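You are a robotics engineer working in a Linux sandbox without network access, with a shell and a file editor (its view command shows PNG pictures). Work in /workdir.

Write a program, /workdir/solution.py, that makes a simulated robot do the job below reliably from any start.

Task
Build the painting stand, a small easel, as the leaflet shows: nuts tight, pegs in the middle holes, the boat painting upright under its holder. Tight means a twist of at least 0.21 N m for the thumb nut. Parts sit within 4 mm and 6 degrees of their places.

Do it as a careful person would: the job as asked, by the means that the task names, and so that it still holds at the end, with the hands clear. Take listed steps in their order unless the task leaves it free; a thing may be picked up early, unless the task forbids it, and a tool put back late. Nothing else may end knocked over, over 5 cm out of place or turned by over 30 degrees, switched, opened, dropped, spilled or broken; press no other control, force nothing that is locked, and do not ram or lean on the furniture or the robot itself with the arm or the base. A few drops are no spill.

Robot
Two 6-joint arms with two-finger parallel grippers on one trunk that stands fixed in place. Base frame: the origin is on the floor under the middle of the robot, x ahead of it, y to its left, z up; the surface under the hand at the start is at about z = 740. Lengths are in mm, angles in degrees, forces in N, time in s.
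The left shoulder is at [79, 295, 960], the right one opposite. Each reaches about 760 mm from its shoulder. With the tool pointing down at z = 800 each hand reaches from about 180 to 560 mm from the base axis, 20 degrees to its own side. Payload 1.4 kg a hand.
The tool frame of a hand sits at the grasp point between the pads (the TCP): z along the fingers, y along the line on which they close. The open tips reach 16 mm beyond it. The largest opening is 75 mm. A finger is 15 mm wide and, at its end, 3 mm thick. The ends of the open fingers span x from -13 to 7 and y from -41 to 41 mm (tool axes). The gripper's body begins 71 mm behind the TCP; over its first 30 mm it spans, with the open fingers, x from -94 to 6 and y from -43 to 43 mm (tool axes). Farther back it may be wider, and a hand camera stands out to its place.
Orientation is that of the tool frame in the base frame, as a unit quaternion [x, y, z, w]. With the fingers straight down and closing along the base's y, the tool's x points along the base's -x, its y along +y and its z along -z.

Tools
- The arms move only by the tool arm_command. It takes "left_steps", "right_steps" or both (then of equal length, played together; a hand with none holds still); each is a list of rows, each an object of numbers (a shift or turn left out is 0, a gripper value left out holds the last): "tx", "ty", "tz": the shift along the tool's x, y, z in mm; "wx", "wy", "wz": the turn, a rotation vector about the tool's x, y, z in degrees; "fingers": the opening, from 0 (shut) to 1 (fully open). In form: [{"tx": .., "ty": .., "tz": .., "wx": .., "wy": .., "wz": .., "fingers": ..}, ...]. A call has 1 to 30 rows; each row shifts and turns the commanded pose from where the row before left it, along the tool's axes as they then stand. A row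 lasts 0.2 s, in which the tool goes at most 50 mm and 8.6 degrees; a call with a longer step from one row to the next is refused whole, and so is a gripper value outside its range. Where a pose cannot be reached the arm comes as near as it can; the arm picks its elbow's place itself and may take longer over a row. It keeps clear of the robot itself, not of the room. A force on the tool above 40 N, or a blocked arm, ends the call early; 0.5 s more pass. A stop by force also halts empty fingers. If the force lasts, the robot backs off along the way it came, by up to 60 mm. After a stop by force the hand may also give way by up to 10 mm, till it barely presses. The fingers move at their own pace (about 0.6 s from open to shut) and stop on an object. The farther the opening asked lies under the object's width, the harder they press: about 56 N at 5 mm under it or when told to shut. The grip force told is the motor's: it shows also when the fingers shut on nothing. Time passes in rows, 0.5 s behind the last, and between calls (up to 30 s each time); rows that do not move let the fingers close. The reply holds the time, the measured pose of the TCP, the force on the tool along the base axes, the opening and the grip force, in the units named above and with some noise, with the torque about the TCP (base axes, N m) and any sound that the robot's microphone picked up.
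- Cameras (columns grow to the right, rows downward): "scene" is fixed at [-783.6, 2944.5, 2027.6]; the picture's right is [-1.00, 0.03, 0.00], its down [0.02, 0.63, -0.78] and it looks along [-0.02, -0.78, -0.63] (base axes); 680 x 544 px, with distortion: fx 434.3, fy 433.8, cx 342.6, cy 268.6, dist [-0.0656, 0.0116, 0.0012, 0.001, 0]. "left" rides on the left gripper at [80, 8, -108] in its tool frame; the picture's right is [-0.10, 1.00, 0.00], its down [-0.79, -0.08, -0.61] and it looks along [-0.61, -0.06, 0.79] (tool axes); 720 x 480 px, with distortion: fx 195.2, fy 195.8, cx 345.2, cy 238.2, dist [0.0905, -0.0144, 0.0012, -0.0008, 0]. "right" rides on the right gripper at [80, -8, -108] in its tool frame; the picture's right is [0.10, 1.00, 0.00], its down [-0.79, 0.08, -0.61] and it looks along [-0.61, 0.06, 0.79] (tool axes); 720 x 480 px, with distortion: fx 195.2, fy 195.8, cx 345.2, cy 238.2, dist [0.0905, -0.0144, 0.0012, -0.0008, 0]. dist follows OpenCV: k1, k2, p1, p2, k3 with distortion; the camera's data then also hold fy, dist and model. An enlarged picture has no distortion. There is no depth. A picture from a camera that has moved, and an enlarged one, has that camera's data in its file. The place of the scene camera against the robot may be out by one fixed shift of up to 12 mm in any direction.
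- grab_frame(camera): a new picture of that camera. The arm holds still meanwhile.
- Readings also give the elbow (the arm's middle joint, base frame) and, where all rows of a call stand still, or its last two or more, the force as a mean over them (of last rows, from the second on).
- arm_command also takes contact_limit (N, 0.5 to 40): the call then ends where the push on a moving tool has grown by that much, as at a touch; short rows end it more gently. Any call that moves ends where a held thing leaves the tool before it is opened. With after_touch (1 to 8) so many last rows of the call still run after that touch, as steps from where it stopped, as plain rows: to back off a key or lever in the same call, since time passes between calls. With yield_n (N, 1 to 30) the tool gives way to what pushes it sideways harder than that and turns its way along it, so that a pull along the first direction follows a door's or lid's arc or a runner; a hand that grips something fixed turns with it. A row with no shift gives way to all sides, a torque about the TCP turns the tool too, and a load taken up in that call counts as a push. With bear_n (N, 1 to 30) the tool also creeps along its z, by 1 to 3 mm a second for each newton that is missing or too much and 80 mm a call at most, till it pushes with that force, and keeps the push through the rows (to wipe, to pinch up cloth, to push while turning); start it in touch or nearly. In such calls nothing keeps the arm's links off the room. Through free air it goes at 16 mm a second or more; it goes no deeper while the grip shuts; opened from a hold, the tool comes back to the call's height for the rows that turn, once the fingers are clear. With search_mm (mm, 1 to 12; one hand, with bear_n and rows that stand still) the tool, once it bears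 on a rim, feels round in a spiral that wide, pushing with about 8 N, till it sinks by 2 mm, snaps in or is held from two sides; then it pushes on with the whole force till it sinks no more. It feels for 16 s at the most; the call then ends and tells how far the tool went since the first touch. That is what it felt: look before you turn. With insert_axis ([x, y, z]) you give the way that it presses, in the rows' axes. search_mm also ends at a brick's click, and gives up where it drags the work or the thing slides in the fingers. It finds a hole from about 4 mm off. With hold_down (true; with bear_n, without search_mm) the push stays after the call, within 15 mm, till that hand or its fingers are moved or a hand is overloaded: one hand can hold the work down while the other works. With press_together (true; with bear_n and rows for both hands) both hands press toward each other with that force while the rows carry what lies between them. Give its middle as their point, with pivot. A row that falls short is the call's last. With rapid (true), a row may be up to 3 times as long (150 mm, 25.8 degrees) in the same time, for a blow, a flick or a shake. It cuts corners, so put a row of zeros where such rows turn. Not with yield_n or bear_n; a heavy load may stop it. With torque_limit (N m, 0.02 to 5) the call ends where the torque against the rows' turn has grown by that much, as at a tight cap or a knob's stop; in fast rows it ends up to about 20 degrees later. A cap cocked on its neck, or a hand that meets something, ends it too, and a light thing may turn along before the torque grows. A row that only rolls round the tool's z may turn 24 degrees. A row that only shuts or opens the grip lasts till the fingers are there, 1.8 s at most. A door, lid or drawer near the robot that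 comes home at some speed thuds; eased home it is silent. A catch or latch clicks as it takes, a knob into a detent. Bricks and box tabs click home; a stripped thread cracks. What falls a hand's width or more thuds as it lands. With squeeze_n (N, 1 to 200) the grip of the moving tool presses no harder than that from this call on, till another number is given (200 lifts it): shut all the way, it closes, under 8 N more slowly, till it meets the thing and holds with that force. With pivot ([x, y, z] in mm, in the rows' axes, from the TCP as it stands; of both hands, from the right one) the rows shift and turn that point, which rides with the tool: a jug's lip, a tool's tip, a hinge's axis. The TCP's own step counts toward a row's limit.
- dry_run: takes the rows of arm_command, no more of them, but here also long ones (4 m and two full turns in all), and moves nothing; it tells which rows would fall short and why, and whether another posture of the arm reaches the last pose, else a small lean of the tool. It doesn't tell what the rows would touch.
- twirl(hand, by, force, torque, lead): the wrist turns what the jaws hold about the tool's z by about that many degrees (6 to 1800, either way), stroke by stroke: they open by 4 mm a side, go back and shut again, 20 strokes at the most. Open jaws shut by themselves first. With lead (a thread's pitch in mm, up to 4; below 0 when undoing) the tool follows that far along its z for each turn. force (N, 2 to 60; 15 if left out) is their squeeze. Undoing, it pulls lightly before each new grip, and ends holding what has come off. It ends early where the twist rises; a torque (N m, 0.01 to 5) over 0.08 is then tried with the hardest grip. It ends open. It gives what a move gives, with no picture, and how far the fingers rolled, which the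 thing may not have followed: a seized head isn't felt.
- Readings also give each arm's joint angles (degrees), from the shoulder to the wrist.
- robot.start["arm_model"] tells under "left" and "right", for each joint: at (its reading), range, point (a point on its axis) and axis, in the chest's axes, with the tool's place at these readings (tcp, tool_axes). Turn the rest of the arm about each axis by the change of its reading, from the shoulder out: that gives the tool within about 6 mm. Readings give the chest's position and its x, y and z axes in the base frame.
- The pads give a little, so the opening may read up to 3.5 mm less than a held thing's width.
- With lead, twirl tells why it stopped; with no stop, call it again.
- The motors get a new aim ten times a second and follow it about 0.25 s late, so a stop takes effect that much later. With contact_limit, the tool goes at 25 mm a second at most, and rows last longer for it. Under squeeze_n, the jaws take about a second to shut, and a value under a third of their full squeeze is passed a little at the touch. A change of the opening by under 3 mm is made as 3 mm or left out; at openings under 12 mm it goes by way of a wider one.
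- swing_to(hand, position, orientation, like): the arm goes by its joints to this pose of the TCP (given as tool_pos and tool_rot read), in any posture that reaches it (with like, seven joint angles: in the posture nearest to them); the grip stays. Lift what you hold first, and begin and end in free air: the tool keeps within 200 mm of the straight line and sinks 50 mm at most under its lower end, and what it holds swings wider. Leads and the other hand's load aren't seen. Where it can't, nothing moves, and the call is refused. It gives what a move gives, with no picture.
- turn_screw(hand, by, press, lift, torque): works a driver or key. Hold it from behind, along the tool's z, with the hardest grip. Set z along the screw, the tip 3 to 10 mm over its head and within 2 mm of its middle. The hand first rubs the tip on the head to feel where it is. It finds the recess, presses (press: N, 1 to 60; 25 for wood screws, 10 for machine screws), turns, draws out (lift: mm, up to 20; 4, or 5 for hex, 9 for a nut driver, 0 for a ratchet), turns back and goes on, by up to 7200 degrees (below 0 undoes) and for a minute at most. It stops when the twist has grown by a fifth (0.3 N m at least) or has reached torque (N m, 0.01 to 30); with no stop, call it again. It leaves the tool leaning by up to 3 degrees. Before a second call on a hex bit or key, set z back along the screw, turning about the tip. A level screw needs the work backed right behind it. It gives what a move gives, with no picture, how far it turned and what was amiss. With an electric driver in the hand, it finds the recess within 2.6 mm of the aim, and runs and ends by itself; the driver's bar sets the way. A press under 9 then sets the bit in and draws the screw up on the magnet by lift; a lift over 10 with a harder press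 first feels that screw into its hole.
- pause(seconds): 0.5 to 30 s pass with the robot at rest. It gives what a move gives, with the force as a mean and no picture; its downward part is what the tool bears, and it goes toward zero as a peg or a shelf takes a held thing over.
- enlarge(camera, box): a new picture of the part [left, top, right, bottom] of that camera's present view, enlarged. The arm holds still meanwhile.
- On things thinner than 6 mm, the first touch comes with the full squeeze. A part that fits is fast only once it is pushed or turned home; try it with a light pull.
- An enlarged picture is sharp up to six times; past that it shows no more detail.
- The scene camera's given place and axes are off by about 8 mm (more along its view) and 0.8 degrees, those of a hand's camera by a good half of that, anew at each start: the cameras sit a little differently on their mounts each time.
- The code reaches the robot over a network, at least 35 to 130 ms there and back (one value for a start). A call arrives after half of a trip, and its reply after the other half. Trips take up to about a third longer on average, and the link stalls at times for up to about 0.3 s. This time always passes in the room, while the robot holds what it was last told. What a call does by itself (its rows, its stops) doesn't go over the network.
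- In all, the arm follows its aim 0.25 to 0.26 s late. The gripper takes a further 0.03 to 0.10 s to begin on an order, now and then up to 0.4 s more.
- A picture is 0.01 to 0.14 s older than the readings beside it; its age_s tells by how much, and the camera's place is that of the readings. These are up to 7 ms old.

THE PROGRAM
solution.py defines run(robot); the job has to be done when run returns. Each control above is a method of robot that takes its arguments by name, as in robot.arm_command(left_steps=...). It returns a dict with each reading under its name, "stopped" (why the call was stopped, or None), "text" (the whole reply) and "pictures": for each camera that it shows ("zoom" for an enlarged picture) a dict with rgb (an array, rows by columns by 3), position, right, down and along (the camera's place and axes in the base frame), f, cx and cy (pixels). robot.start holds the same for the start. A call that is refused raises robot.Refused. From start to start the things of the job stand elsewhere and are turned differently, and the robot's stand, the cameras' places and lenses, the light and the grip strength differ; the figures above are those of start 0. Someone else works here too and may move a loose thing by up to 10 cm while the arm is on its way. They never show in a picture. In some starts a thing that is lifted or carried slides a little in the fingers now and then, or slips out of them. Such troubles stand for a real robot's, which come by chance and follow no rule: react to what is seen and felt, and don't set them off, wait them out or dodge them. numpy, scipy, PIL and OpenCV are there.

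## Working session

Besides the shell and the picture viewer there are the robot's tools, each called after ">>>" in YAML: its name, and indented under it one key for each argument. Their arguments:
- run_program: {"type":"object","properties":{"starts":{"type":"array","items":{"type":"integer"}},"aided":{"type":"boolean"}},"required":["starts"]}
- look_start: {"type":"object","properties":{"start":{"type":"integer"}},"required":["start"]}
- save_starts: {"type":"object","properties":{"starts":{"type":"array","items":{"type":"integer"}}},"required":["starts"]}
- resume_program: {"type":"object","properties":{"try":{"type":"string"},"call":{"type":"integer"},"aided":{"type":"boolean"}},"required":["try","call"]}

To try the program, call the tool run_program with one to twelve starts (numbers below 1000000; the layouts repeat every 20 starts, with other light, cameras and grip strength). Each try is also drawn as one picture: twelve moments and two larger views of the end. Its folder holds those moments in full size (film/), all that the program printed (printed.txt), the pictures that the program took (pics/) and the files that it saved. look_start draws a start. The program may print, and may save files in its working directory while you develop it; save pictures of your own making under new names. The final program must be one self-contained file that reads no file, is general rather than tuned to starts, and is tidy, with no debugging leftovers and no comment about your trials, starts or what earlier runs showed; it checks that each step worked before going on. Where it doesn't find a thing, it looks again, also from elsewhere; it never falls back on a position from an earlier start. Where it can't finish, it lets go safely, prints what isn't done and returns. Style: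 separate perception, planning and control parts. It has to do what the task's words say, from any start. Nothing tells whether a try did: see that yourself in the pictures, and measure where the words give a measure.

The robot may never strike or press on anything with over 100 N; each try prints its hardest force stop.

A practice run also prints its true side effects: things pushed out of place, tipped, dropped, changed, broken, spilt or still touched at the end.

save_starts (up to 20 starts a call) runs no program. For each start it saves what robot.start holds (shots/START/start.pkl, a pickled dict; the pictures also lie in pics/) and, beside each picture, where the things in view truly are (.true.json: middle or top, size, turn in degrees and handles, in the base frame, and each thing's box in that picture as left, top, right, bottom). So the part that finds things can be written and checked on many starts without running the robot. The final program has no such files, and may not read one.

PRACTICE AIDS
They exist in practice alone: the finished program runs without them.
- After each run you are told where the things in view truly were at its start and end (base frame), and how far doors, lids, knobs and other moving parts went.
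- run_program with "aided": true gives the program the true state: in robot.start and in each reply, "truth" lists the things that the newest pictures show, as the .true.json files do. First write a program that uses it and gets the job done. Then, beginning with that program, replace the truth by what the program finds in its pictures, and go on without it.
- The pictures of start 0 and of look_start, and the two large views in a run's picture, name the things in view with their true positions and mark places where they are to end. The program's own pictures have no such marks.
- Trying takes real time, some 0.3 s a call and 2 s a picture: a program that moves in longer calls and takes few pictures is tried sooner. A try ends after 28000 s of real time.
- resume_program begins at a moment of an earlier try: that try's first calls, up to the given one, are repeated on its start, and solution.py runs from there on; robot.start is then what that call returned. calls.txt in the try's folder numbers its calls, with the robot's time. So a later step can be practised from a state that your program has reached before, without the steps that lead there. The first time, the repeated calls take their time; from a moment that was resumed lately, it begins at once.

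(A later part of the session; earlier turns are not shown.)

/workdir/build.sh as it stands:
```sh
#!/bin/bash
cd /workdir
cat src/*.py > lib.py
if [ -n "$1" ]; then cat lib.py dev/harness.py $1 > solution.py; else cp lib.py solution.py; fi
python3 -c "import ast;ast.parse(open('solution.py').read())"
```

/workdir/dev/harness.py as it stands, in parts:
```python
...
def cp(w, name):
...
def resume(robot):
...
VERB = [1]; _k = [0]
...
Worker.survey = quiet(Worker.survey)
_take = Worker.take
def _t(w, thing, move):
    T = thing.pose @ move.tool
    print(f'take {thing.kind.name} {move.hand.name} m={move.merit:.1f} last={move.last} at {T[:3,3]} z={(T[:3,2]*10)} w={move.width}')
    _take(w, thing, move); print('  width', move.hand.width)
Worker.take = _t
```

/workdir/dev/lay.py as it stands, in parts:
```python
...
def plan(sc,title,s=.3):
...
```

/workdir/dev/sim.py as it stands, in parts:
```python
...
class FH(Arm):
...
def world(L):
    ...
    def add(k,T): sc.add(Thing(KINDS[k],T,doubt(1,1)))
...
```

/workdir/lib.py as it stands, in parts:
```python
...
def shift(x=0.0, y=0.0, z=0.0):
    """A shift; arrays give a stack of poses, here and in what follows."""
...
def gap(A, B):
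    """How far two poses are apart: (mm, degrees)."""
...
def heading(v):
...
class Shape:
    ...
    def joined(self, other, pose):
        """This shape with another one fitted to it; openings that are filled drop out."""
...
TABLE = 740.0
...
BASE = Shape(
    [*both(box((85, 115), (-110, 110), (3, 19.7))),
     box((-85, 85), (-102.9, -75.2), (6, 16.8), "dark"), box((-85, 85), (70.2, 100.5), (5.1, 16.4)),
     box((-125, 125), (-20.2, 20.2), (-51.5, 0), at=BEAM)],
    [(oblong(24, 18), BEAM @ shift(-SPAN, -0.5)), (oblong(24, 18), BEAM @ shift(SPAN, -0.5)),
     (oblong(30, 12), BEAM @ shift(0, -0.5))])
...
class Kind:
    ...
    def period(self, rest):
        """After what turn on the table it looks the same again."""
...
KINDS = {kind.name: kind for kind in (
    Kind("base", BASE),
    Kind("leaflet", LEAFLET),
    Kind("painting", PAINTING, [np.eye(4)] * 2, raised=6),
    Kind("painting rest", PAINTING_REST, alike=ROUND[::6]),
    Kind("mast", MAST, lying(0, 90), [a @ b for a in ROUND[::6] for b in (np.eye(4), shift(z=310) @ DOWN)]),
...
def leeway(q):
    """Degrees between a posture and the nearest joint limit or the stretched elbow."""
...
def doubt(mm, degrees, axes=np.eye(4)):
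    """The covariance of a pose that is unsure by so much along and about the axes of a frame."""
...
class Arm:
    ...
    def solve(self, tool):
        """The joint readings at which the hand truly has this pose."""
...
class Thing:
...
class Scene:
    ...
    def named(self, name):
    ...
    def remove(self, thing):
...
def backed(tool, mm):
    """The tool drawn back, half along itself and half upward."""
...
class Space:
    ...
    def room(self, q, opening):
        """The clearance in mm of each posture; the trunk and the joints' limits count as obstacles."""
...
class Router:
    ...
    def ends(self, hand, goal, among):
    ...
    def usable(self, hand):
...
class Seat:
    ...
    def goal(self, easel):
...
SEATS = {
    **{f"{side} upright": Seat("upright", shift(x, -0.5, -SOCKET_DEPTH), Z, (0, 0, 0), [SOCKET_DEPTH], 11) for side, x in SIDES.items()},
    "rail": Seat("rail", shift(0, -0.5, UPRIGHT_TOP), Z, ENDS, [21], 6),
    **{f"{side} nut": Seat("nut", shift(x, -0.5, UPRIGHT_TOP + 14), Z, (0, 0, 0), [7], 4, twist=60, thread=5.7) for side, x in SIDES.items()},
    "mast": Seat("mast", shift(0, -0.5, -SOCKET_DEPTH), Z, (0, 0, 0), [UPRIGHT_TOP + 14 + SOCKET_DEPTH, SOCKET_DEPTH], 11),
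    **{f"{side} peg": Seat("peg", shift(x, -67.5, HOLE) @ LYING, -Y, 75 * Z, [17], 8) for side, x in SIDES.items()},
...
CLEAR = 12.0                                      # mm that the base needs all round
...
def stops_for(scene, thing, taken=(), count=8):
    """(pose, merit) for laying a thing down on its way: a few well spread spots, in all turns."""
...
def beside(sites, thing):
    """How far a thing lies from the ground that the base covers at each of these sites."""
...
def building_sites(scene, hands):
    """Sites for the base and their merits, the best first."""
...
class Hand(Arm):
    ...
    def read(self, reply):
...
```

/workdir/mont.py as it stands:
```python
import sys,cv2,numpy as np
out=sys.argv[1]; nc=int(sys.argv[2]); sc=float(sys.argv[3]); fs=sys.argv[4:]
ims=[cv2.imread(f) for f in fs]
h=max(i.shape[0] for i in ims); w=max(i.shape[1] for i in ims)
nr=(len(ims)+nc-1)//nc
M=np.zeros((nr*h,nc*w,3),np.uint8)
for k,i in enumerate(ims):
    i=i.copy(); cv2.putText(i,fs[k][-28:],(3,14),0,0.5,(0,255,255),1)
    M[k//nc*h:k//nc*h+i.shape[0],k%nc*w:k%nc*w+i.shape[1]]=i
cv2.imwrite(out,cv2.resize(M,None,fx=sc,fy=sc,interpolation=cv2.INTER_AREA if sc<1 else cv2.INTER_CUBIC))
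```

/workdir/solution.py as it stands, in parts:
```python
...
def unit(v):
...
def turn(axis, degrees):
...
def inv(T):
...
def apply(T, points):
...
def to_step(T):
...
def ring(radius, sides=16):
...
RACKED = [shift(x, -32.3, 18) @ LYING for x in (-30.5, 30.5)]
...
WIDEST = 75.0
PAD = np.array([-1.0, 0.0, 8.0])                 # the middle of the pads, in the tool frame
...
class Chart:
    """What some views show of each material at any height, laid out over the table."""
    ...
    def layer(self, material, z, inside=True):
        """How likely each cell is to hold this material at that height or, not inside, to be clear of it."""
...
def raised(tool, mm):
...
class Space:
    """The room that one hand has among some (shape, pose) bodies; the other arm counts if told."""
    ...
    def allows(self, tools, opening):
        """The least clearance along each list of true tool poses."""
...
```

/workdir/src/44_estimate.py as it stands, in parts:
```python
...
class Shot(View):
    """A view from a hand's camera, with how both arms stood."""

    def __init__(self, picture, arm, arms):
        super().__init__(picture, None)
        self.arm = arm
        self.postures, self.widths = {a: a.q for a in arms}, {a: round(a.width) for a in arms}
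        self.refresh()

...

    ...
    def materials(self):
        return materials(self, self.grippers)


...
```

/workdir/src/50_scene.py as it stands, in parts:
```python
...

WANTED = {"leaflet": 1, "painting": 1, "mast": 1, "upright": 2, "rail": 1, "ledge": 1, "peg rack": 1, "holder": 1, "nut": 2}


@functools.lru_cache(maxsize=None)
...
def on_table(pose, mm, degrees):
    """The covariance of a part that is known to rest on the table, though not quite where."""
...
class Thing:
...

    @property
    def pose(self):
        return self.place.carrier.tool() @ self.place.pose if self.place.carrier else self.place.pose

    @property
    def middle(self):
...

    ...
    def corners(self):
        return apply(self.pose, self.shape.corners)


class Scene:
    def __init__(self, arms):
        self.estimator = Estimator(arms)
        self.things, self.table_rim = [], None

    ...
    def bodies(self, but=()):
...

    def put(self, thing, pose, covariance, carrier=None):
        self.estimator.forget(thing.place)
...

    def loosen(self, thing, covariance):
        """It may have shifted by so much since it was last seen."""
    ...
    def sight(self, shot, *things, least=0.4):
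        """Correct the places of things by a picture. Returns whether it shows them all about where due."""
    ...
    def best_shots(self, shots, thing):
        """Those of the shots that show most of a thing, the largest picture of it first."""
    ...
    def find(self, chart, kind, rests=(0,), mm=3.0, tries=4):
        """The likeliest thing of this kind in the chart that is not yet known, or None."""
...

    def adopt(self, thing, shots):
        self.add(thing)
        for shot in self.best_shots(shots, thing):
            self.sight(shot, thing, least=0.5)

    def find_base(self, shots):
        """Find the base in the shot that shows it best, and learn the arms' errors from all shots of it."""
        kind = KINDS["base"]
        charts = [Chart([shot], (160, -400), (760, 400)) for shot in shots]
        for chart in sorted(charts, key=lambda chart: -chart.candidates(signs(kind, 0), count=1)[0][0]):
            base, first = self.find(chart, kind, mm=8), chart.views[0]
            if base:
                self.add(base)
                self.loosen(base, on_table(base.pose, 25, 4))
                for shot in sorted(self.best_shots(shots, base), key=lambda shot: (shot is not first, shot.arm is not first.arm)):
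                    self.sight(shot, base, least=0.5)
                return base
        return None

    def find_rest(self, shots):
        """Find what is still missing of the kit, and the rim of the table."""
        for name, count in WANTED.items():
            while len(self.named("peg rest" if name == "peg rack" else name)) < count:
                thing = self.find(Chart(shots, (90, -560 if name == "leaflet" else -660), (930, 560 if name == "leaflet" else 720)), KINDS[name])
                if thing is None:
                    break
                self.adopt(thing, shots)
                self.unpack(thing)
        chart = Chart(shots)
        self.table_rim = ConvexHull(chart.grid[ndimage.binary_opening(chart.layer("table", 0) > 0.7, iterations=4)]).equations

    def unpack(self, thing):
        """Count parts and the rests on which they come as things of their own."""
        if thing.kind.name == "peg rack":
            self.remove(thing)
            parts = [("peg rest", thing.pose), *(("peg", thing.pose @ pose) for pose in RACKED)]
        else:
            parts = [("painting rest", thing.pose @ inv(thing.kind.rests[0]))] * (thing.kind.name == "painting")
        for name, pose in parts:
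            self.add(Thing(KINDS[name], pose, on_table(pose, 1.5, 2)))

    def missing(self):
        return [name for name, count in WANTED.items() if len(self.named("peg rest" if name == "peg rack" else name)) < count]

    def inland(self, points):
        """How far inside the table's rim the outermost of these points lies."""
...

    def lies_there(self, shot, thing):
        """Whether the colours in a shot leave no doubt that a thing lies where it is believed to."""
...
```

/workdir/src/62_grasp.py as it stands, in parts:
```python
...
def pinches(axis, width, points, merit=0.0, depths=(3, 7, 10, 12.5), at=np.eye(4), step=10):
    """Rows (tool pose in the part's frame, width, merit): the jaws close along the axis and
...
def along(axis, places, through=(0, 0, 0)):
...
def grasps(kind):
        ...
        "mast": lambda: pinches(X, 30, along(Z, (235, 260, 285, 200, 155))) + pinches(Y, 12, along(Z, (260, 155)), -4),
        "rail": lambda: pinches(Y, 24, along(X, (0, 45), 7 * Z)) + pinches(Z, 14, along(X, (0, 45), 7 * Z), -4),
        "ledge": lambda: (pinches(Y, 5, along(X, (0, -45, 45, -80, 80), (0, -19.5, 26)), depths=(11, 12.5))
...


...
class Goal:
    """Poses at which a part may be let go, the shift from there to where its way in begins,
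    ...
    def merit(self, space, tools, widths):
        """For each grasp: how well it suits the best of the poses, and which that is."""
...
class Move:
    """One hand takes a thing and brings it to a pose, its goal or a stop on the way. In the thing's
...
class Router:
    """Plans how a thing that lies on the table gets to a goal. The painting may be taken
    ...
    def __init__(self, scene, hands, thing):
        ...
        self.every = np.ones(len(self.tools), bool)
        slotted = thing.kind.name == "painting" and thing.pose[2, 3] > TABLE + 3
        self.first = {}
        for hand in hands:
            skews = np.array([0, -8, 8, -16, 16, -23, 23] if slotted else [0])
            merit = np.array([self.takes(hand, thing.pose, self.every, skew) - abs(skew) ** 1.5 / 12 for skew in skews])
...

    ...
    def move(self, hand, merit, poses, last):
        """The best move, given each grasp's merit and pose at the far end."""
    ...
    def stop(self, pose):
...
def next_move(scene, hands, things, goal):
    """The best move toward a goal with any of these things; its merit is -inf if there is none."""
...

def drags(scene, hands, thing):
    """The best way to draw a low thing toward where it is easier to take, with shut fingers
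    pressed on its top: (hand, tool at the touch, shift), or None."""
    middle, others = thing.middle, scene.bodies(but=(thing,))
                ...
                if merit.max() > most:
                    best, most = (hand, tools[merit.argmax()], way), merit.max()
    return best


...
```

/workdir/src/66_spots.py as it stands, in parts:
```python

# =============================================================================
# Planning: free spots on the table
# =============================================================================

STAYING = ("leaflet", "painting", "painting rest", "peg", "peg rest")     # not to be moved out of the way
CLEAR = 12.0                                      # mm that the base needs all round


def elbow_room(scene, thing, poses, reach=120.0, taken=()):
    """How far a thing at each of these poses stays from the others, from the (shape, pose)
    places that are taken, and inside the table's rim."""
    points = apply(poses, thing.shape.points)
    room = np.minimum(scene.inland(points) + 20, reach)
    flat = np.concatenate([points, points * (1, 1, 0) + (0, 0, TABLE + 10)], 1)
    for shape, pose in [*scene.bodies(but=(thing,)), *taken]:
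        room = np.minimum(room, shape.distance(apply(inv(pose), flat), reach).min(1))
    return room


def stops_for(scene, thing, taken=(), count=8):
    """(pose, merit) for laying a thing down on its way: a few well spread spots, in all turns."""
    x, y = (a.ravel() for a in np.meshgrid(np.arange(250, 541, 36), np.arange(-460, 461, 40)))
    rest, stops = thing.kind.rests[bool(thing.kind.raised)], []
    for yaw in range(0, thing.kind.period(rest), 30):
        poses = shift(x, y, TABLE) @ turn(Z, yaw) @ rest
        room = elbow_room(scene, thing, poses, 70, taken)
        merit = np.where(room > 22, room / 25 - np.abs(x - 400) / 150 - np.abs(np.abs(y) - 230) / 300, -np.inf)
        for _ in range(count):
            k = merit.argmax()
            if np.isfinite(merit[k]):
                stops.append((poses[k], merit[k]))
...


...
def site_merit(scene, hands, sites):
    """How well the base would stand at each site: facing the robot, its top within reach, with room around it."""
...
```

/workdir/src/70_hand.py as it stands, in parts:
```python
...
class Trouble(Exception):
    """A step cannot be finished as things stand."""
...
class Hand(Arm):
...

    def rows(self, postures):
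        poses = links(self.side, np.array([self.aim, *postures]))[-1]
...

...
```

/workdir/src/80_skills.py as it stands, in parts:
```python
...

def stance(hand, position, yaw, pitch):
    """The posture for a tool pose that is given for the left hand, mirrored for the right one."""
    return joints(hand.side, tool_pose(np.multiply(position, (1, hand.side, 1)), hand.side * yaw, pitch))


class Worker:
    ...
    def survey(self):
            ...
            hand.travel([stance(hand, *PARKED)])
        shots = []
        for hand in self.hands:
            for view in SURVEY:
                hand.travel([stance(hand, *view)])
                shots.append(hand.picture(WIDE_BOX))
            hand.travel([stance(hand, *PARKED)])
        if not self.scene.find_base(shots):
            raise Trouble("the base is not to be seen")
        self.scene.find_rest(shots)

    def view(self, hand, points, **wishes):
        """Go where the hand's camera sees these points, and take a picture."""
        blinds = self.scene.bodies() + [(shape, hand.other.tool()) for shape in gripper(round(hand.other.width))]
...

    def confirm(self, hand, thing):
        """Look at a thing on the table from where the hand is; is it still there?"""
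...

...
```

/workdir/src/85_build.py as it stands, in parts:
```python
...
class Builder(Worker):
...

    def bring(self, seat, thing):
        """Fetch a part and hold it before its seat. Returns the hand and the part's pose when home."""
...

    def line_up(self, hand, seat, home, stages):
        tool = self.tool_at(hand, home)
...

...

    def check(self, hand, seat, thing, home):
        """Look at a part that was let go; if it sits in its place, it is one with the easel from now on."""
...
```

```bash
cd /workdir && python3 - <<'E'
import re
p='src/62_grasp.py'; s=open(p).read()
s=s.replace('''def drags(scene, hands, thing):''','''def move_aside(scene, hands, thing, site):
    """The best move that takes a thing off a building site, turning it as little as can be."""
    router = Router(scene, hands, thing)
    stops = [(pose, worth - np.dot(gap(thing.pose, pose), (0.005, 0.02 * (thing.kind.period(pose) > 30))))
             for pose, worth in stops_for(scene, thing, [(BASE, site)])]
    moves = (router.stop(pose) for pose, _ in sorted(stops, key=lambda stop: -stop[1]))
    return next((move for move in moves if np.isfinite(move.merit)), Move())


def drags(scene, hands, thing):''')
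s=s.replace("(thing.kind.period(pose) > 30)","(thing.kind.name != \"nut\")")
open(p,'w').write(s)
E
cat > dev/p2.py <<'E'
from sim import *
from lay import plan
for L in map(int,sys.argv[1:]):
    sc,H=world(L); e=sc.named('base')[0]; t0=time.time()
    if L==5: sc.add(Thing(KINDS['nut'],shift(668,8,TABLE),doubt(1,1)))
    sc.table_rim=np.array([[-1,0,130.],[1,0,-880],[0,1,-700],[0,-1,-700]])
    def do(things,goal):
        o=''
        for k in range(5):
            m=next_move(sc,H,things,goal)
            if not np.isfinite(m.merit):
                t=things[0]; d=drags(sc,H,t)
                if d is None: return o+'FAIL',t,None
                t.place.pose=shift(*d[2])@t.pose; o+=f'DRAG{d[2][:2].round()}'; continue
            sk=gap(m.pick,m.tool)[1]
            o+=f"{m.hand.name[0]}{m.merit:.0f}"+(f'@{sk:.0f}' if sk>1 else '')
            m.thing.place.pose=m.pose
            if m.last: return o,m.thing,m
            o+='>'; things=[m.thing]
        return o+'FAIL',things[0],None
    S,me=building_sites(sc,H); s=S[0]; o=''
    for t in sc.things:
        if t is not e and beside(s,t)<CLEAR:
            m=move_aside(sc,H,t,s); o+=f'[{t.kind.name}:{m.merit:.0f}]'
            if m.pose is not None: t.place.pose=m.pose
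    r,_,m=do([e],Goal(s)); o+=r
    cv2.imwrite(f'/workdir/v/L{L:02d}.png',plan(sc,L,.22))
    for name,seat in SEATS.items():
        r,t,m=do(sc.named(seat.kind.name),seat.goal(e.pose))
        o+=f" {seat.kind.name[:3]}:"+r
        sc.things.remove(t); e.shape=e.shape.joined(t.shape,seat.pose)
    print(L,round(time.time()-t0),o,flush=True)
E
./build.sh && cd dev && (OMP_NUM_THREADS=1 python3 p2.py 0 1 2 3 4 5 6 7 8 9 > /tmp/a.txt 2>&1 & OMP_NUM_THREADS=1 python3 p2.py 10 11 12 13 14 15 16 17 18 19 > /tmp/b.txt 2>&1; wait; cat /tmp/a.txt /tmp/b.txt)
```

```text
0 6 r13 upr:l11 upr:l11 rai:l8 nut:l8 nut:r6 mas:l9 peg:r12 peg:r11 led:l5 pai:r10@8 hol:r13>r12
1 19 [nut:10]r13 upr:l11 upr:l12>l11 rai:l6 nut:r6 nut:r8 mas:l9 peg:r12>r12 peg:r9 led:l5 pai:r14>r13 hol:r13>r12
2 16 r13 upr:l11 upr:l11 rai:DRAG[-43. -25.]DRAG[-43. -25.]DRAG[-25. -43.]DRAG[25. 43.]DRAG[-25. -43.]FAIL nut:r6 nut:DRAG[-43. -25.]r6 mas:l8 peg:r12 peg:r13 led:l5 pai:FAIL hol:l13>l12
3 5 l13 upr:l11 upr:l7 rai:l6 nut:l8 nut:r7 mas:l8 peg:r12 peg:r10 led:l5 pai:r7@16 hol:r8
4 5 l12 upr:l11 upr:l11 rai:l8 nut:l6 nut:r8 mas:l9 peg:l10 peg:r11 led:l5 pai:r13 hol:r9
5 5 l12 upr:l10 upr:l11 rai:l7 nut:l6 nut:DRAG[-25.  43.]l6 mas:l9 peg:l12 peg:r13 led:l5 pai:r7@16 hol:r10>l9
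6 9 [mast:8][nut:11]l13 upr:l11 upr:l12>l11 rai:l8>l6 nut:r5 nut:r8 mas:l9 peg:l10 peg:r10 led:l5 pai:r5@23>r13 hol:r12
7 18 r10 upr:l10 upr:l8 rai:DRAG[-25.  43.]DRAG[ 0. 50.]DRAG[ 0. 50.]DRAG[ -0. -50.]DRAG[ 0. 50.]FAIL nut:l7 nut:r8 mas:l8 peg:r11>r10 peg:r12 led:l5 pai:r13 hol:r9
8 11 l13 upr:l11 upr:l9 rai:DRAG[-50.   0.]DRAG[ 43. -25.]DRAG[-25.  43.]DRAG[ 25. -43.]DRAG[-25.  43.]FAIL nut:r7 nut:r8 mas:l8 peg:r12 peg:r12 led:l5 pai:l12 hol:r9
9 16 [nut:11]r13 upr:l11 upr:l11 rai:DRAG[-50.   0.]DRAG[-43.  25.]DRAG[-50.   0.]DRAG[43. 25.]DRAG[-43. -25.]FAIL nut:r8 nut:r8 mas:l9 peg:r12 peg:r12 led:DRAG[-50.   0.]l5 pai:r5@16>l13 hol:r9>r8
10 10 [mast:8]r13 upr:l11 upr:l11 rai:l6>r7 nut:r7 nut:r8 mas:l8 peg:r11 peg:r12 led:l8>l5 pai:r8@16>l13 hol:r9
11 20 r13 upr:l11 upr:l11>l11 rai:l8 nut:l8 nut:r8 mas:l9 peg:r12>r12 peg:r10 led:l8>l6 pai:r13 hol:r13>r12
12 17 r13 upr:l11 upr:l12>l11 rai:l5 nut:l8 nut:r8 mas:l9 peg:r12>r12 peg:r11 led:l5 pai:r11@8 hol:r12
13 11 r12 upr:l11 upr:l10 rai:DRAG[-43.  25.]l7>r7 nut:r8 nut:DRAG[-43.  25.]r7 mas:l9 peg:r12 peg:r12 led:DRAG[-43.  25.]l4 pai:r15>l13 hol:r10>r9
14 22 l13 upr:l11 upr:l12>l10 rai:l5>r6 nut:r8 nut:r9>r8 mas:l8 peg:r13>l12 peg:r11 led:l7>l5 pai:r15>l13 hol:r10>r8
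15 14 l13>r13 upr:l11 upr:l9 rai:DRAG[-25. -43.]DRAG[-25.  43.]DRAG[ 25. -43.]DRAG[-25.  43.]DRAG[ 25. -43.]FAIL nut:r6 nut:r9>r8 mas:l9 peg:r11 peg:r12 led:l5 pai:r11 hol:r8
16 21 [rail:9]r14>l13 upr:l11 upr:l11 rai:r6>l6 nut:l9>l8 nut:r8 mas:l9 peg:r12>r11 peg:r11 led:l5 pai:r13 hol:r8>l7
17 19 r13 upr:l11 upr:l9 rai:l7>r6 nut:r8 nut:r6 mas:DRAG[50.  0.]l9 peg:r13>l12 peg:r12 led:l5 pai:r15>l13 hol:r10>r8
18 13 r13 upr:l11 upr:l10 rai:DRAG[-43.  25.]DRAG[-43.  25.]DRAG[-50.   0.]DRAG[50.  0.]DRAG[-50.   0.]FAIL nut:r8 nut:r8 mas:l8 peg:r12 peg:r12 led:l5 pai:r11@8>l13 hol:r13>l12
19 10 r13 upr:l11 upr:l9 rai:l8 nut:l9>l8 nut:r8 mas:l9 peg:l12 peg:r12 led:l8>l6 pai:r13 hol:r14>r12
```

```bash
cd /workdir/dev && cat > p6.py <<'E'
from sim import *
for L in map(int,sys.argv[1:]):
    sc,H=world(L); e=sc.named('base')[0]
    sc.table_rim=np.array([[-1,0,130.],[1,0,-880],[0,1,-700],[0,-1,-700]])
    S,me=building_sites(sc,H); e.place.pose=S[0]; print(L,S[0][:2,3],heading(S[0][:3,0]))
    for n in ('left upright','right upright'):
        t=sc.named('upright')[0]; sc.things.remove(t); e.shape=e.shape.joined(t.shape,SEATS[n].pose)
    t=sc.named('rail')[0]; r=Router(sc,H,t); g=SEATS['rail'].goal(e.pose); print(' rail at',t.middle,heading(t.pose[:3,0]))
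    tilt=np.degrees(np.arctan2(r.tools[:,0,2],-r.tools[:,2,2])).round(); yp=np.abs(r.tools[:,1,1])>.9
    for h in H:
        en=np.isfinite(r.ends(h,g,r.every)[0]); us=r.usable(h)
        print(' ',h.name,'pick',sorted(set(zip(tilt[us&yp].astype(int).tolist(),r.tools[us&yp,1,1].round().astype(int).tolist()))),'\n     end',sorted(set(zip(np.abs(tilt[en&yp]).astype(int).tolist())))[:6])
        k=yp&(np.abs(tilt)<31); T=(g.poses[:,None]@r.tools[k]).reshape(-1,4,4)
        for nm,TT in (('in',T),('out',shift(*g.entry)@T),('back',backed(T,45))):
            q=h.solve(TT); i=leeway(q).argmax(); print('     ',nm,leeway(q)[i].round(),q[i].round(),r.spaces[h].room(q[i],33).round(1))
E
OMP_NUM_THREADS=1 python3 p6.py 8 18
```

```text
8 [325. -15.] -83.0
 rail at [409. 283. 747.] 88.0
  left pick [(-20, 1), (-10, -1), (-10, 1), (0, -1), (0, 1), (10, -1), (10, 1), (20, -1), (30, -1)] 
     end [(20,), (30,), (40,), (50,), (60,), (70,)]
      in 33.0 [ 42.  22.  83.  55.  65. -35.] [17.5]
      out 25.0 [ 37.  16.  84.  63.  63. -40.] [35.1]
      back 22.0 [ 40.  21.  75.  66.  65. -36.] [35.7]
  right pick [] 
     end [(20,), (30,), (40,), (50,), (60,), (70,)]
      in 23.0 [ 44.  28.  73.  65.  62. -48.] [16.9]
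      out 15.0 [ 43.  30.  63.  73.  62. -48.] [33.2]
      back 14.0 [ 19.  14.  92.  74.  59. 104.] [24.4]
18 [353. -90.] -83.0
 rail at [496. 221. 747.] -92.0
  left pick [(-30, 1), (-20, 1), (-10, -1), (-10, 1), (0, -1), (0, 1), (10, -1), (10, 1), (20, -1)] 
     end [(30,), (40,), (50,), (60,), (70,), (80,)]
      in 29.0 [ 43.  30.  70.  59.  65. -34.] [23.8]
      out 20.0 [ 42.  32.  60.  68.  65. -34.] [35.1]
      back 19.0 [ 42.  30.  61.  69.  65. -35.] [33.5]
  right pick [] 
     end [(20,), (30,), (40,), (50,), (60,), (70,)]
      in 19.0 [ 33.  24.  79.  69.  60. -60.] [16.9]
      out 13.0 [ 15.  19.  89.  75.  59. 100.] [16.8]
      back 12.0 [ 20.  19.  85.  76.  59. 105.] [30.6]
```

```bash
cd /workdir/dev && cat >> p6.py <<'E'
    h=H[0]; en=r.ends(h,g,r.every)[0]; cam=np.degrees(np.arcsin(-r.tools[:,2,0])).round()
    for nm,k in (('pick',r.usable(h)),('end',np.isfinite(en))): print(nm,sorted(set(zip(cam[k&yp&(np.abs(tilt)<41)].astype(int).tolist(),r.tools[k&yp&(np.abs(tilt)<41),2,3].round().tolist()))))
E
OMP_NUM_THREADS=1 python3 p6.py 8 | tail -2
```

```text
pick [(-30, 18.0), (-20, 19.0), (-10, 19.0), (0, 20.0), (10, 19.0)]
end [(20, 9.0), (20, 13.0), (20, 16.0), (20, 18.0), (30, 9.0), (30, 13.0), (30, 15.0), (30, 17.0), (40, 9.0), (40, 12.0), (40, 14.0), (40, 16.0)]
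```

```bash
cd /workdir && python3 - <<'E'
p='src/62_grasp.py'; s=open(p).read()
s=s.replace('''pinches(Y, 24, along(X, (0, 45), 7 * Z)) + pinches(Z''','''pinches(Y, 24, along(X, (0, 45), 9.5 * Z), depths=(7, 10, 11.5, 13)) + pinches(Z''')
open(p,'w').write(s)
E
./build.sh && cd dev && (OMP_NUM_THREADS=1 python3 p2.py 0 1 2 3 4 5 6 7 8 9 > /tmp/a.txt 2>&1 & OMP_NUM_THREADS=1 python3 p2.py 10 11 12 13 14 15 16 17 18 19 > /tmp/b.txt 2>&1; wait; cat /tmp/a.txt /tmp/b.txt); cd /workdir; python3 mont.py v/a.png 5 1 v/L??.png
```

```text
0 7 r13 upr:l11 upr:l11 rai:l10 nut:l8 nut:r6 mas:l9 peg:r12 peg:r11 led:l5 pai:r10@8 hol:r13>r12
1 21 [nut:10]r13 upr:l11 upr:l12>l11 rai:l8 nut:r6 nut:r8 mas:l9 peg:r12>r12 peg:r9 led:l5 pai:r14>r13 hol:r13>r12
2 8 r13 upr:l11 upr:l11 rai:l10 nut:r6 nut:DRAG[-43. -25.]r6 mas:l8 peg:r12 peg:r13 led:l5 pai:FAIL hol:l13>l12
3 6 l13 upr:l11 upr:l7 rai:l10 nut:l8 nut:r7 mas:l8 peg:r12 peg:r10 led:l5 pai:r7@16 hol:r8
4 5 l12 upr:l11 upr:l11 rai:l10 nut:l6 nut:r8 mas:l9 peg:l10 peg:r11 led:l5 pai:r13 hol:r9
5 7 l12 upr:l10 upr:l11 rai:l8 nut:l6 nut:DRAG[-25.  43.]l6 mas:l9 peg:l13 peg:r13 led:l5 pai:r7@16 hol:r10>l9
6 9 [mast:8][nut:11]l13 upr:l11 upr:l12>l11 rai:l8 nut:r5 nut:r8 mas:l9 peg:l10 peg:r10 led:l5 pai:r5@23>r13 hol:r12
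7 16 r10 upr:l10 upr:l8 rai:l10 nut:l7 nut:r8 mas:l8 peg:r11>r10 peg:r12 led:l5 pai:r13 hol:r9
8 6 l13 upr:l11 upr:l9 rai:l10 nut:r7 nut:r8 mas:l8 peg:r12 peg:r12 led:l5 pai:l12 hol:r9
9 9 [nut:11]r13 upr:l11 upr:l11 rai:l9 nut:r8 nut:r8 mas:l9 peg:r12 peg:r12 led:DRAG[-50.   0.]l5 pai:r5@16>l13 hol:r9>r8
10 9 [mast:8]r13 upr:l11 upr:l11 rai:l10 nut:r7 nut:r8 mas:l8 peg:r11 peg:r12 led:l8>l5 pai:r8@16>l13 hol:r9
11 22 r13 upr:l11 upr:l11>l11 rai:l9 nut:l8 nut:r8 mas:l9 peg:r12>r12 peg:r10 led:l8>l6 pai:r13 hol:r13>r12
12 20 r13 upr:l11 upr:l12>l11 rai:l8 nut:l8 nut:r8 mas:l9 peg:r12>r12 peg:r11 led:l5 pai:r11@8 hol:r12
13 9 r12 upr:l11 upr:l10 rai:l9 nut:r8 nut:DRAG[-43.  25.]r7 mas:l9 peg:r12 peg:r12 led:DRAG[-43.  25.]l4 pai:r15>l13 hol:r10>r9
14 26 l13 upr:l11 upr:l12>l10 rai:l9 nut:r8 nut:r9>r8 mas:l8 peg:r13>l12 peg:r11 led:l7>l5 pai:r15>l13 hol:r10>r8
15 10 l13>r13 upr:l11 upr:l9 rai:l10 nut:r6 nut:r9>r8 mas:l9 peg:r11 peg:r12 led:l5 pai:r11 hol:r8
16 24 [rail:10]r14>l13 upr:l11 upr:l11 rai:r9 nut:l9>l8 nut:r8 mas:l9 peg:r12>r11 peg:r11 led:l5 pai:r13 hol:r8>l7
17 21 r13 upr:l11 upr:l9 rai:l8 nut:r8 nut:r6 mas:DRAG[50.  0.]l9 peg:r13>l12 peg:r12 led:l5 pai:r15>l13 hol:r10>r8
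18 8 r13 upr:l11 upr:l10 rai:l10 nut:r8 nut:r8 mas:l8 peg:r12 peg:r12 led:l5 pai:r11@8>l13 hol:r13>l12
19 12 r13 upr:l11 upr:l9 rai:l10 nut:l9>l8 nut:r8 mas:l9 peg:l12 peg:r12 led:l8>l6 pai:r13 hol:r14>r12
```

View /workdir/v/a.png

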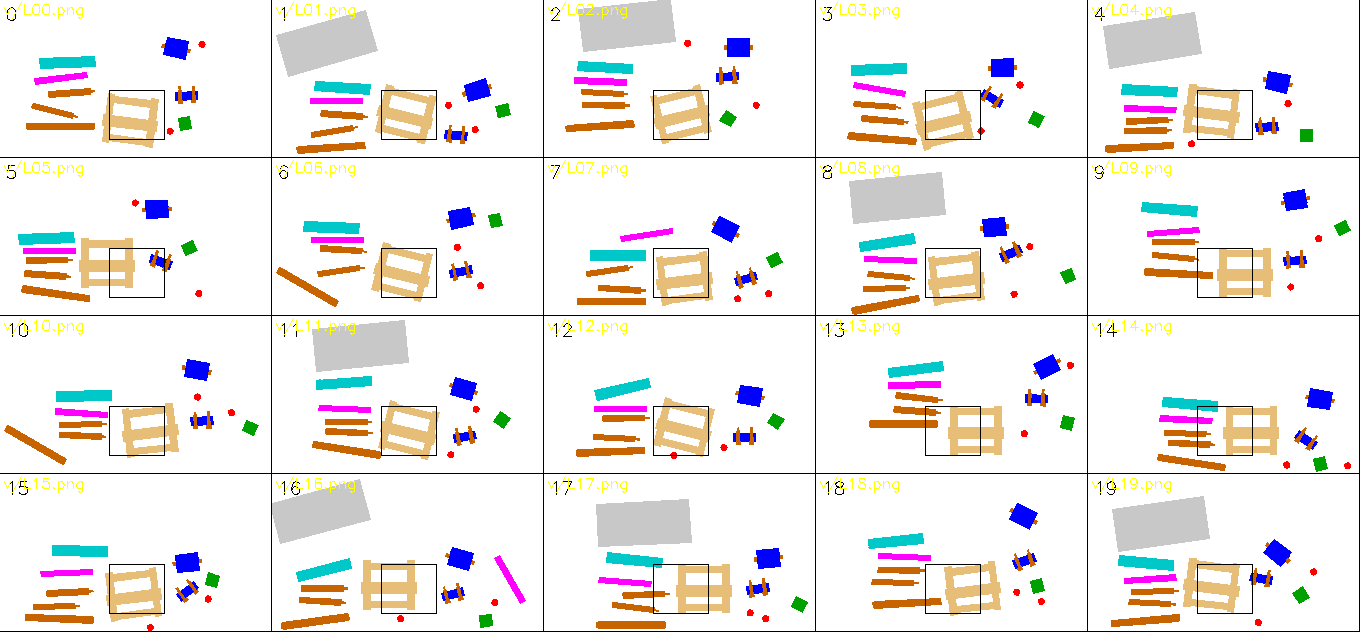

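```bash
cd /workdir && python3 - <<'E'
def sub(p,a,b,n=1):
    s=open(p).read(); assert a in s,(p,a); open(p,'w').write(s.replace(a,b,n))
def cut(p,a,b,new):
    s=open(p).read(); i=s.index(a); j=s.index(b,i) if b else len(s); open(p,'w').write(s[:i]+new+s[j:])
# ---- estimate
sub('src/44_estimate.py','''        self.arm = arm
        self.postures''','''        self.arm, self.blinds = arm, []
        self.postures''')
sub('src/44_estimate.py','materials(self, self.grippers)','materials(self, self.grippers + self.blinds)')
sub('src/44_estimate.py','with how both arms stood.','with how both arms stood and the tall things that hide the table.')
# ---- scene
p='src/50_scene.py'
sub(p,'''

WANTED = {"leaflet": 1, "painting": 1, "mast": 1, "upright": 2, "rail": 1, "ledge": 1, "peg rack": 1, "holder": 1, "nut": 2}''',
'''KIT = ["painting", "mast", "upright", "upright", "rail", "ledge", "peg rack", "holder", "nut", "nut"]''')
sub(p,'''        self.things, self.table_rim = [], None''','''        self.things, self.lost, self.table_rim = [], [], None''')
sub(p,'''    def put(self, thing''','''    def lose(self, thing):
        """A thing is not where it was believed to be; it has to be looked for."""
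        self.put(thing, thing.pose, doubt(0, 0))
        self.remove(thing)
        self.lost.append(thing)

    def put(self, thing''')
cut(p,'    def adopt(','    def find_base','''    def adopt(self, thing, shots):
        """Take in a thing that was found. Parts and the rests on which they come count as things of their own."""
        self.add(thing)
        for shot in self.best_shots(shots, thing):
            self.sight(shot, thing, least=0.5)
        parts = []
        if thing.kind.name == "peg rack":
            self.remove(thing)
            parts = [("peg rest", thing.pose), *(("peg", thing.pose @ pose) for pose in RACKED)]
        if thing.slotted:
            for rest in self.named("painting rest"):
                self.remove(rest)
            parts = [("painting rest", thing.pose @ inv(thing.kind.rests[0]))]
        for name, pose in parts:
            self.add(Thing(KINDS[name], pose, on_table(pose, 1.5, 2)))

''')
cut(p,'    def find_rest(','    def inland','''    def find_rest(self, shots):
        """Find the leaflet, the other parts and the rim of the table."""
        leaflet = self.find(Chart(shots, (90, -560), (930, 560)), KINDS["leaflet"])
        if leaflet:
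            self.adopt(leaflet, shots)
        for name in KIT:
            thing = self.find(Chart(shots), KINDS[name])
            if thing:
                self.adopt(thing, shots)
            else:
                self.lost.append(Thing(KINDS[name], self.named("base")[0].pose, doubt(0, 0)))
        chart = Chart(shots)
        self.table_rim = ConvexHull(chart.grid[ndimage.binary_opening(chart.layer("table", 0) > 0.7, iterations=4)]).equations

    def find_lost(self, thing, shots):
        """Find a lost thing, whichever way up it lies. Returns whether the shots show it."""
        found = self.find(Chart(shots), thing.kind, range(len(thing.kind.rests)))
        if found:
            thing.place = found.place
            self.lost.remove(thing)
            self.adopt(thing, shots)
        return found is not None

''')
sub(p,'''        return apply(self.pose, self.shape.corners)
''','''        return apply(self.pose, self.shape.corners)

    @property
    def slotted(self):
        """Whether this is the painting, standing in the slot of its rest."""
        return self.kind.name == "painting" and self.pose[2, 3] > TABLE + 3
''')
sub('src/62_grasp.py','''        slotted = thing.kind.name == "painting" and thing.pose[2, 3] > TABLE + 3
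''','')
sub('src/62_grasp.py','if slotted else','if thing.slotted else')
# ---- skills
p='src/80_skills.py'
sub(p,'''

def stance(''','''PATCHES = [np.array((x, y)) for x in (270, 460, 640) for y in range(-480, 481, 240)]


def stance(''')
cut(p,'        shots = []\n        for hand in self.hands:\n            for view','    def view(','''        shots = []
        for aside in ((0, 0, 0), (-30, 50, 0), (10, -50, 0)):
            for hand in self.hands:
                for position, yaw, pitch in SURVEY:
                    hand.travel([stance(hand, np.add(position, aside), yaw, pitch)])
                    shots.append(hand.picture(WIDE_BOX))
                hand.travel([stance(hand, *PARKED)])
            if self.scene.find_base(shots):
                return self.scene.find_rest(shots)
        raise Trouble("the base is not to be seen")

''')
cut(p,'    def confirm(',None,'''    def search(self, thing):
        """Look for a lost thing from new viewpoints: where it was last, and then all over the table."""
        last, shots = thing.middle[:2], []
        for spot in [last, last, *sorted(PATCHES, key=lambda spot: np.linalg.norm(spot - last))]:
            hand, middle = self.hands[int(spot[1] < 0)], np.r_[spot, TABLE + 5]
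            self.park(hand.other)
            shot = self.view(hand, middle + ring(70 + thing.shape.size.max() / 3, 8), distance=290,
                             unlike=[unit(shot.pose[:3, 3] - middle) for shot in shots[-1:]])
            if shot:
                shot.blinds = [(tall.shape, tall.pose) for tall in self.scene.things if tall.corners[:, 2].max() > TABLE + 50]
                shots.append(shot)
                if len(shots) > 1 and self.scene.find_lost(thing, shots):
                    return
        raise Trouble(f"the {thing.kind.name} is not to be found")

    def confirm(self, hand, thing):
        """Make sure, from where the hand is, that a thing lies on the table where it is believed to."""
        shot = hand.picture_of(thing.corners)
        self.scene.loosen(thing, doubt((2.5, 2.5, 1), (0.3, 0.3, 2), inv(thing.pose) @ shift(*thing.middle)))
        if not (self.scene.sight(shot, thing) and self.scene.lies_there(shot, thing)):
            self.scene.lose(thing)
            raise Trouble(f"the {thing.kind.name} is not where it was")

    def seize(self, move):
        """Go in from just before a thing, and shut the fingers on it."""
        hand, thing = move.hand, move.thing
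        tool = thing.pose @ move.pick
        hand.glide(tool, [PAD], unit(Z - tool[:3, 2]), (18, 5, 0), within=1.0, tries=2)
        hand.grip(0, squeeze_n=200)
        if not -5 < hand.width - move.width < 3:
            hand.grip(move.opening)
            raise Trouble(f"the grip on the {thing.kind.name} is amiss")
        slid = (inv(tool) @ hand.tool())[:3, 3] * (1, 0, 1)
        hold = inv(move.tool @ shift(*slid))
        self.scene.put(thing, hold, doubt((1.2, 0.4, 1.2), (1, 2, 1), inv(hold) @ shift(*PAD)), hand)
        hand.load, hand.span = thing, hand.width

    def take(self, move):
        hand, thing = move.hand, move.thing
        self.park(hand.other)
        self.go(hand, hand.solve(backed(thing.pose @ move.pick, 45)), move.opening)
        self.confirm(hand, thing)
        self.seize(move)
        hand.line(raised(hand.tool(), 45))
        self.check_hold(hand)

    def check_hold(self, hand):
        """Make sure that the load is still held, and see how it sits in the fingers."""
        thing = hand.load
        if not hand.holds:
            raise Trouble(f"the {thing.kind.name} has slipped out of the fingers")
        self.scene.loosen(thing, doubt((2.5, 0.2, 2.5), (0.4, 3, 0.4), inv(thing.place.pose) @ shift(*PAD)))
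        return self.scene.sight(hand.picture_of(thing.corners), thing)

    def release(self, hand, wider=11):
        """Open the fingers; the load stays where it is believed to be."""
        thing = hand.load
        self.scene.put(thing, thing.pose, doubt(2.5, 2.5, shift(*thing.shape.middle)))
        hand.load = None
        hand.grip(min(hand.span + wider, WIDEST))

    def lay_down(self, hand, pose):
        thing = hand.load
        self.go(hand, hand.solve(raised(pose, 40) @ inv(thing.place.pose)))
        self.check_hold(hand)
        tool = pose @ inv(thing.place.pose)
        hand.glide(tool, [PAD], Z, (15, 6), tries=0)
        hand.line(raised(tool, -2), 4)
        hand.relax()
        self.release(hand, 16)
        hand.line(backed(hand.tool(), 45))
        self.scene.put(thing, pose, on_table(pose, 3, 3))
        self.confirm(hand, thing)

    def put_away(self, hand):
        """Lay the load down on any free spot, whichever way up the grasp allows."""
        thing = hand.load
        space = Space(hand, self.scene.bodies(but=(thing,)), other=False)
        for rest in thing.kind.rests[bool(thing.kind.raised):]:
            poses = [pose @ same for pose, _ in stops_for(self.scene, thing, rest) for same in thing.kind.alike]
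            (merit,), (best,) = Goal(poses).merit(space, inv(thing.place.pose)[None], [hand.span])
            if np.isfinite(merit):
                return self.lay_down(hand, poses[best])
        raise Trouble(f"there is no spot for the {thing.kind.name}")

    def drag(self, thing):
        """Draw a thing along the table with shut fingers, to where it is easier to take."""
        plan = drags(self.scene, self.hands, thing)
        if plan is None:
            raise Trouble(f"no grasp brings the {thing.kind.name} to its place")
        hand, touch, way = plan
        self.park(hand.other)
        self.go(hand, hand.solve(raised(thing.pose @ touch, 30)), 0)
        self.confirm(hand, thing)
        hand.glide(thing.pose @ touch, [PAD], Z, (12, 4), within=1.5, tries=2)
        pressed = raised(thing.pose @ touch, -4)
        hand.line(pressed, 3)
        hand.line(shift(*way) @ hand.tool(), 6)
        hand.line(raised(hand.tool(), 35))
        pose = shift(*way) @ thing.pose
        self.scene.put(thing, pose, on_table(pose, 8, 6))
        self.confirm(hand, thing)

    def fetch(self, things, goal):
        """Take one of these things so that it can be brought to the goal. If need be,
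        it is first drawn nearer or laid down once more. Returns the move that is under way."""
        for _ in range(6):
            move = next_move(self.scene, self.hands, things, goal)
            if np.isfinite(move.merit):
                self.take(move)
                if move.last:
                    return move
                self.lay_down(move.hand, move.pose)
                things = [move.thing]
            else:
                self.drag(min(things, key=lambda thing: thing.middle[0]))
        raise Trouble(f"no grasp brings the {things[0].kind.name} to its place")

    def recover(self):
        """Empty the hands, bring them clear, and find what is lost."""
        for hand in self.hands:
            hand.relax()
            if hand.holds:
                self.put_away(hand)
            elif hand.load:
                self.scene.lose(hand.load)
                hand.load = None
            self.park(hand)
        while self.scene.lost:
            self.search(self.scene.lost[0])
''')
sub('src/70_hand.py','''    def rows(self''','''    @property
    def holds(self):
        return self.load is not None and self.width > self.span - 3

    def rows(self''')
p='src/62_grasp.py'
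sub(p,'(hand, tool at the touch, shift)',"(hand, tool at the touch in the thing's frame, shift)")
sub(p,'(hand, tools[merit.argmax()], way)','(hand, inv(thing.pose) @ tools[merit.argmax()], way)')
sub(p,'stops_for(scene, thing, [(BASE, site)])','stops_for(scene, thing, taken=[(BASE, site)])')
p='src/66_spots.py'
sub(p,'def stops_for(scene, thing, taken=(), count=8):','def stops_for(scene, thing, rest=None, taken=(), count=8):')
sub(p,'rest, stops = thing.kind.rests[bool(thing.kind.raised)], []','rest, stops = thing.kind.rests[bool(thing.kind.raised)] if rest is None else rest, []')
# ---- build
p='src/85_build.py'
cut(p,'    def bring(','    def line_up','''    def set_up(self):
        """Stand the base where both hands can build on it, moving parts aside that are in the way."""
        for _ in range(6):
            (site, *_), (merit, *_) = building_sites(self.scene, self.hands)
            if site_merit(self.scene, self.hands, self.easel.pose[None])[0] > merit - 3:
                return
            blocking = [thing for thing in self.scene.things if thing is not self.easel and beside(site, thing) < CLEAR]
            if not blocking:
                move = self.fetch([self.easel], Goal(site))
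                return self.lay_down(move.hand, move.pose)
            move = move_aside(self.scene, self.hands, blocking[0], site)
            if np.isfinite(move.merit):
                self.take(move)
                self.lay_down(move.hand, move.pose)
            else:
                self.drag(blocking[0])
        raise Trouble("there is no room to build")

''')
cut(p,'    def check(',None,'''    def sits(self, hand, seat, thing, home):
        """Look at a part that was let go. Returns whether it sits in its place."""
        self.scene.put(thing, self.easel.pose @ home, doubt(2.5, 2, shift(*thing.shape.middle)))
        out = seat.depths[-1] / 2
        if not (self.glance(hand, thing, seat, out) or self.watch(hand.other, thing, seat, out, 1)):
            self.scene.lose(thing)
            raise Trouble(f"the {thing.kind.name} has not stayed on the easel")
        middle = shift(*thing.shape.middle)
        mm, degrees = gap(self.easel.pose @ home @ middle, thing.pose @ middle)
        print('result', thing.kind.name, to_step(inv(self.easel.pose @ home @ middle) @ thing.pose @ middle))
        return mm < 3.5 and degrees < 5

    def fit(self, seat):
        """Bring a part to its seat and see that it sits there; from then on it is one with the easel."""
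        move = self.fetch(self.scene.named(seat.kind.name), seat.goal(self.easel.pose))
        hand, thing, home = move.hand, move.thing, inv(self.easel.pose) @ move.pose @ turn(Z, seat.twist)
        self.go(hand, hand.solve(self.tool_at(hand, seat.out(seat.travel) @ home)))
        self.check_hold(hand)
        for _ in range(3):
            self.insert(hand, seat, home)
            move.pick = move.tool = inv(thing.place.pose)
            if seat.twist:
                self.screw_down(hand, seat, home)
            else:
                self.release(hand)
            hand.line(backed(hand.tool(), 45))
            if self.sits(hand, seat, thing, home) or seat.twist:
                self.scene.remove(thing)
                self.easel.shape = self.easel.shape.joined(thing.shape, home)
                return
            self.seize(move)
        raise Trouble(f"the {thing.kind.name} does not sit in its place")
''')
open('src/90_job.py','w').write('''

# =============================================================================
# The job
# =============================================================================

def persist(builder, step, attempts=6):
    """Do a step, setting things right after each trouble. Returns whether it got done."""
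    for attempt in range(attempts):
        try:
            if attempt or builder.scene.lost:
                builder.recover()
            step()
            return True
        except (Trouble, builder.robot.Refused) as trouble:
            print("Trouble:", trouble)
    return False


def run(robot):
    builder = Builder(robot)
    steps = [("finding the parts", builder.survey), ("base", builder.set_up),
             *((name, functools.partial(builder.fit, seat)) for name, seat in SEATS.items())]
    while steps and persist(builder, steps[0][1]):
        steps.pop(0)
    builder.scene.lost.clear()
    if not persist(builder, builder.recover, 3):
        print("The hands could not be brought clear.")
    print("Not done: " + ", ".join(name for name, _ in steps) if steps else "The stand is built.")
''')
# harness
p='dev/harness.py'
cut(p,'_take = Worker.take',None,'''_take = Worker.take
def _t(w, move):
    thing = move.thing; T = thing.pose @ move.pick
    print(f'[{w.robot.n}] take {thing.kind.name} {move.hand.name} m={move.merit:.1f} last={move.last} at {T[:3,3].round()} z={(T[:3,2]*10).round()} w={move.width} skew={gap(move.pick,move.tool)[1]:.0f}')
    _take(w, move)
    if VERB[0]: print('  width', move.hand.width)
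Worker.take = _t
def _tell(cls, name):
    fn = getattr(cls, name)
    def f(w, *a, **k):
        print(f'[{w.robot.n}] {name}', *[x.kind.name + str(x.middle.round()) for x in a if isinstance(x, Thing)]); return fn(w, *a, **k)
    setattr(cls, name, f)
for _n in ('search', 'drag', 'put_away', 'recover'): _tell(Worker, _n)
import traceback
def job(robot, skip=(), loud=(), until=None, verb=1):
    R, w, name = resume(robot)
    w = w or Builder(R)
    steps = [("survey", w.survey), ("base", w.set_up), *((n, functools.partial(w.fit, s)) for n, s in SEATS.items())]
    if name: steps = steps[[n for n, _ in steps].index(name) + 1:]
    for n, step in steps:
        if n in skip: continue
        VERB[0] = 2 if n in loud else verb
        if not persist(w, step): print('NOT DONE', n); break
        if n == 'survey': print([(t.kind.name, *t.middle[:2].round().astype(int).tolist()) for t in w.scene.things], 'lost', [t.kind.name for t in w.scene.lost]) if verb else 0
        cp(w, n)
        if n == until: return
    else: print('BUILT')
    w.scene.lost.clear(); persist(w, w.recover, 3)
''')
E
cat > dev/t10.py <<'E'
def run(robot): job(robot, skip=('left nut','right nut'), loud=('left peg','right peg','ledge','painting','holder'))
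E
./build.sh dev/t10.py && python3 -m pyflakes solution.py 2>/dev/null | head
```

```text
(no output)
```

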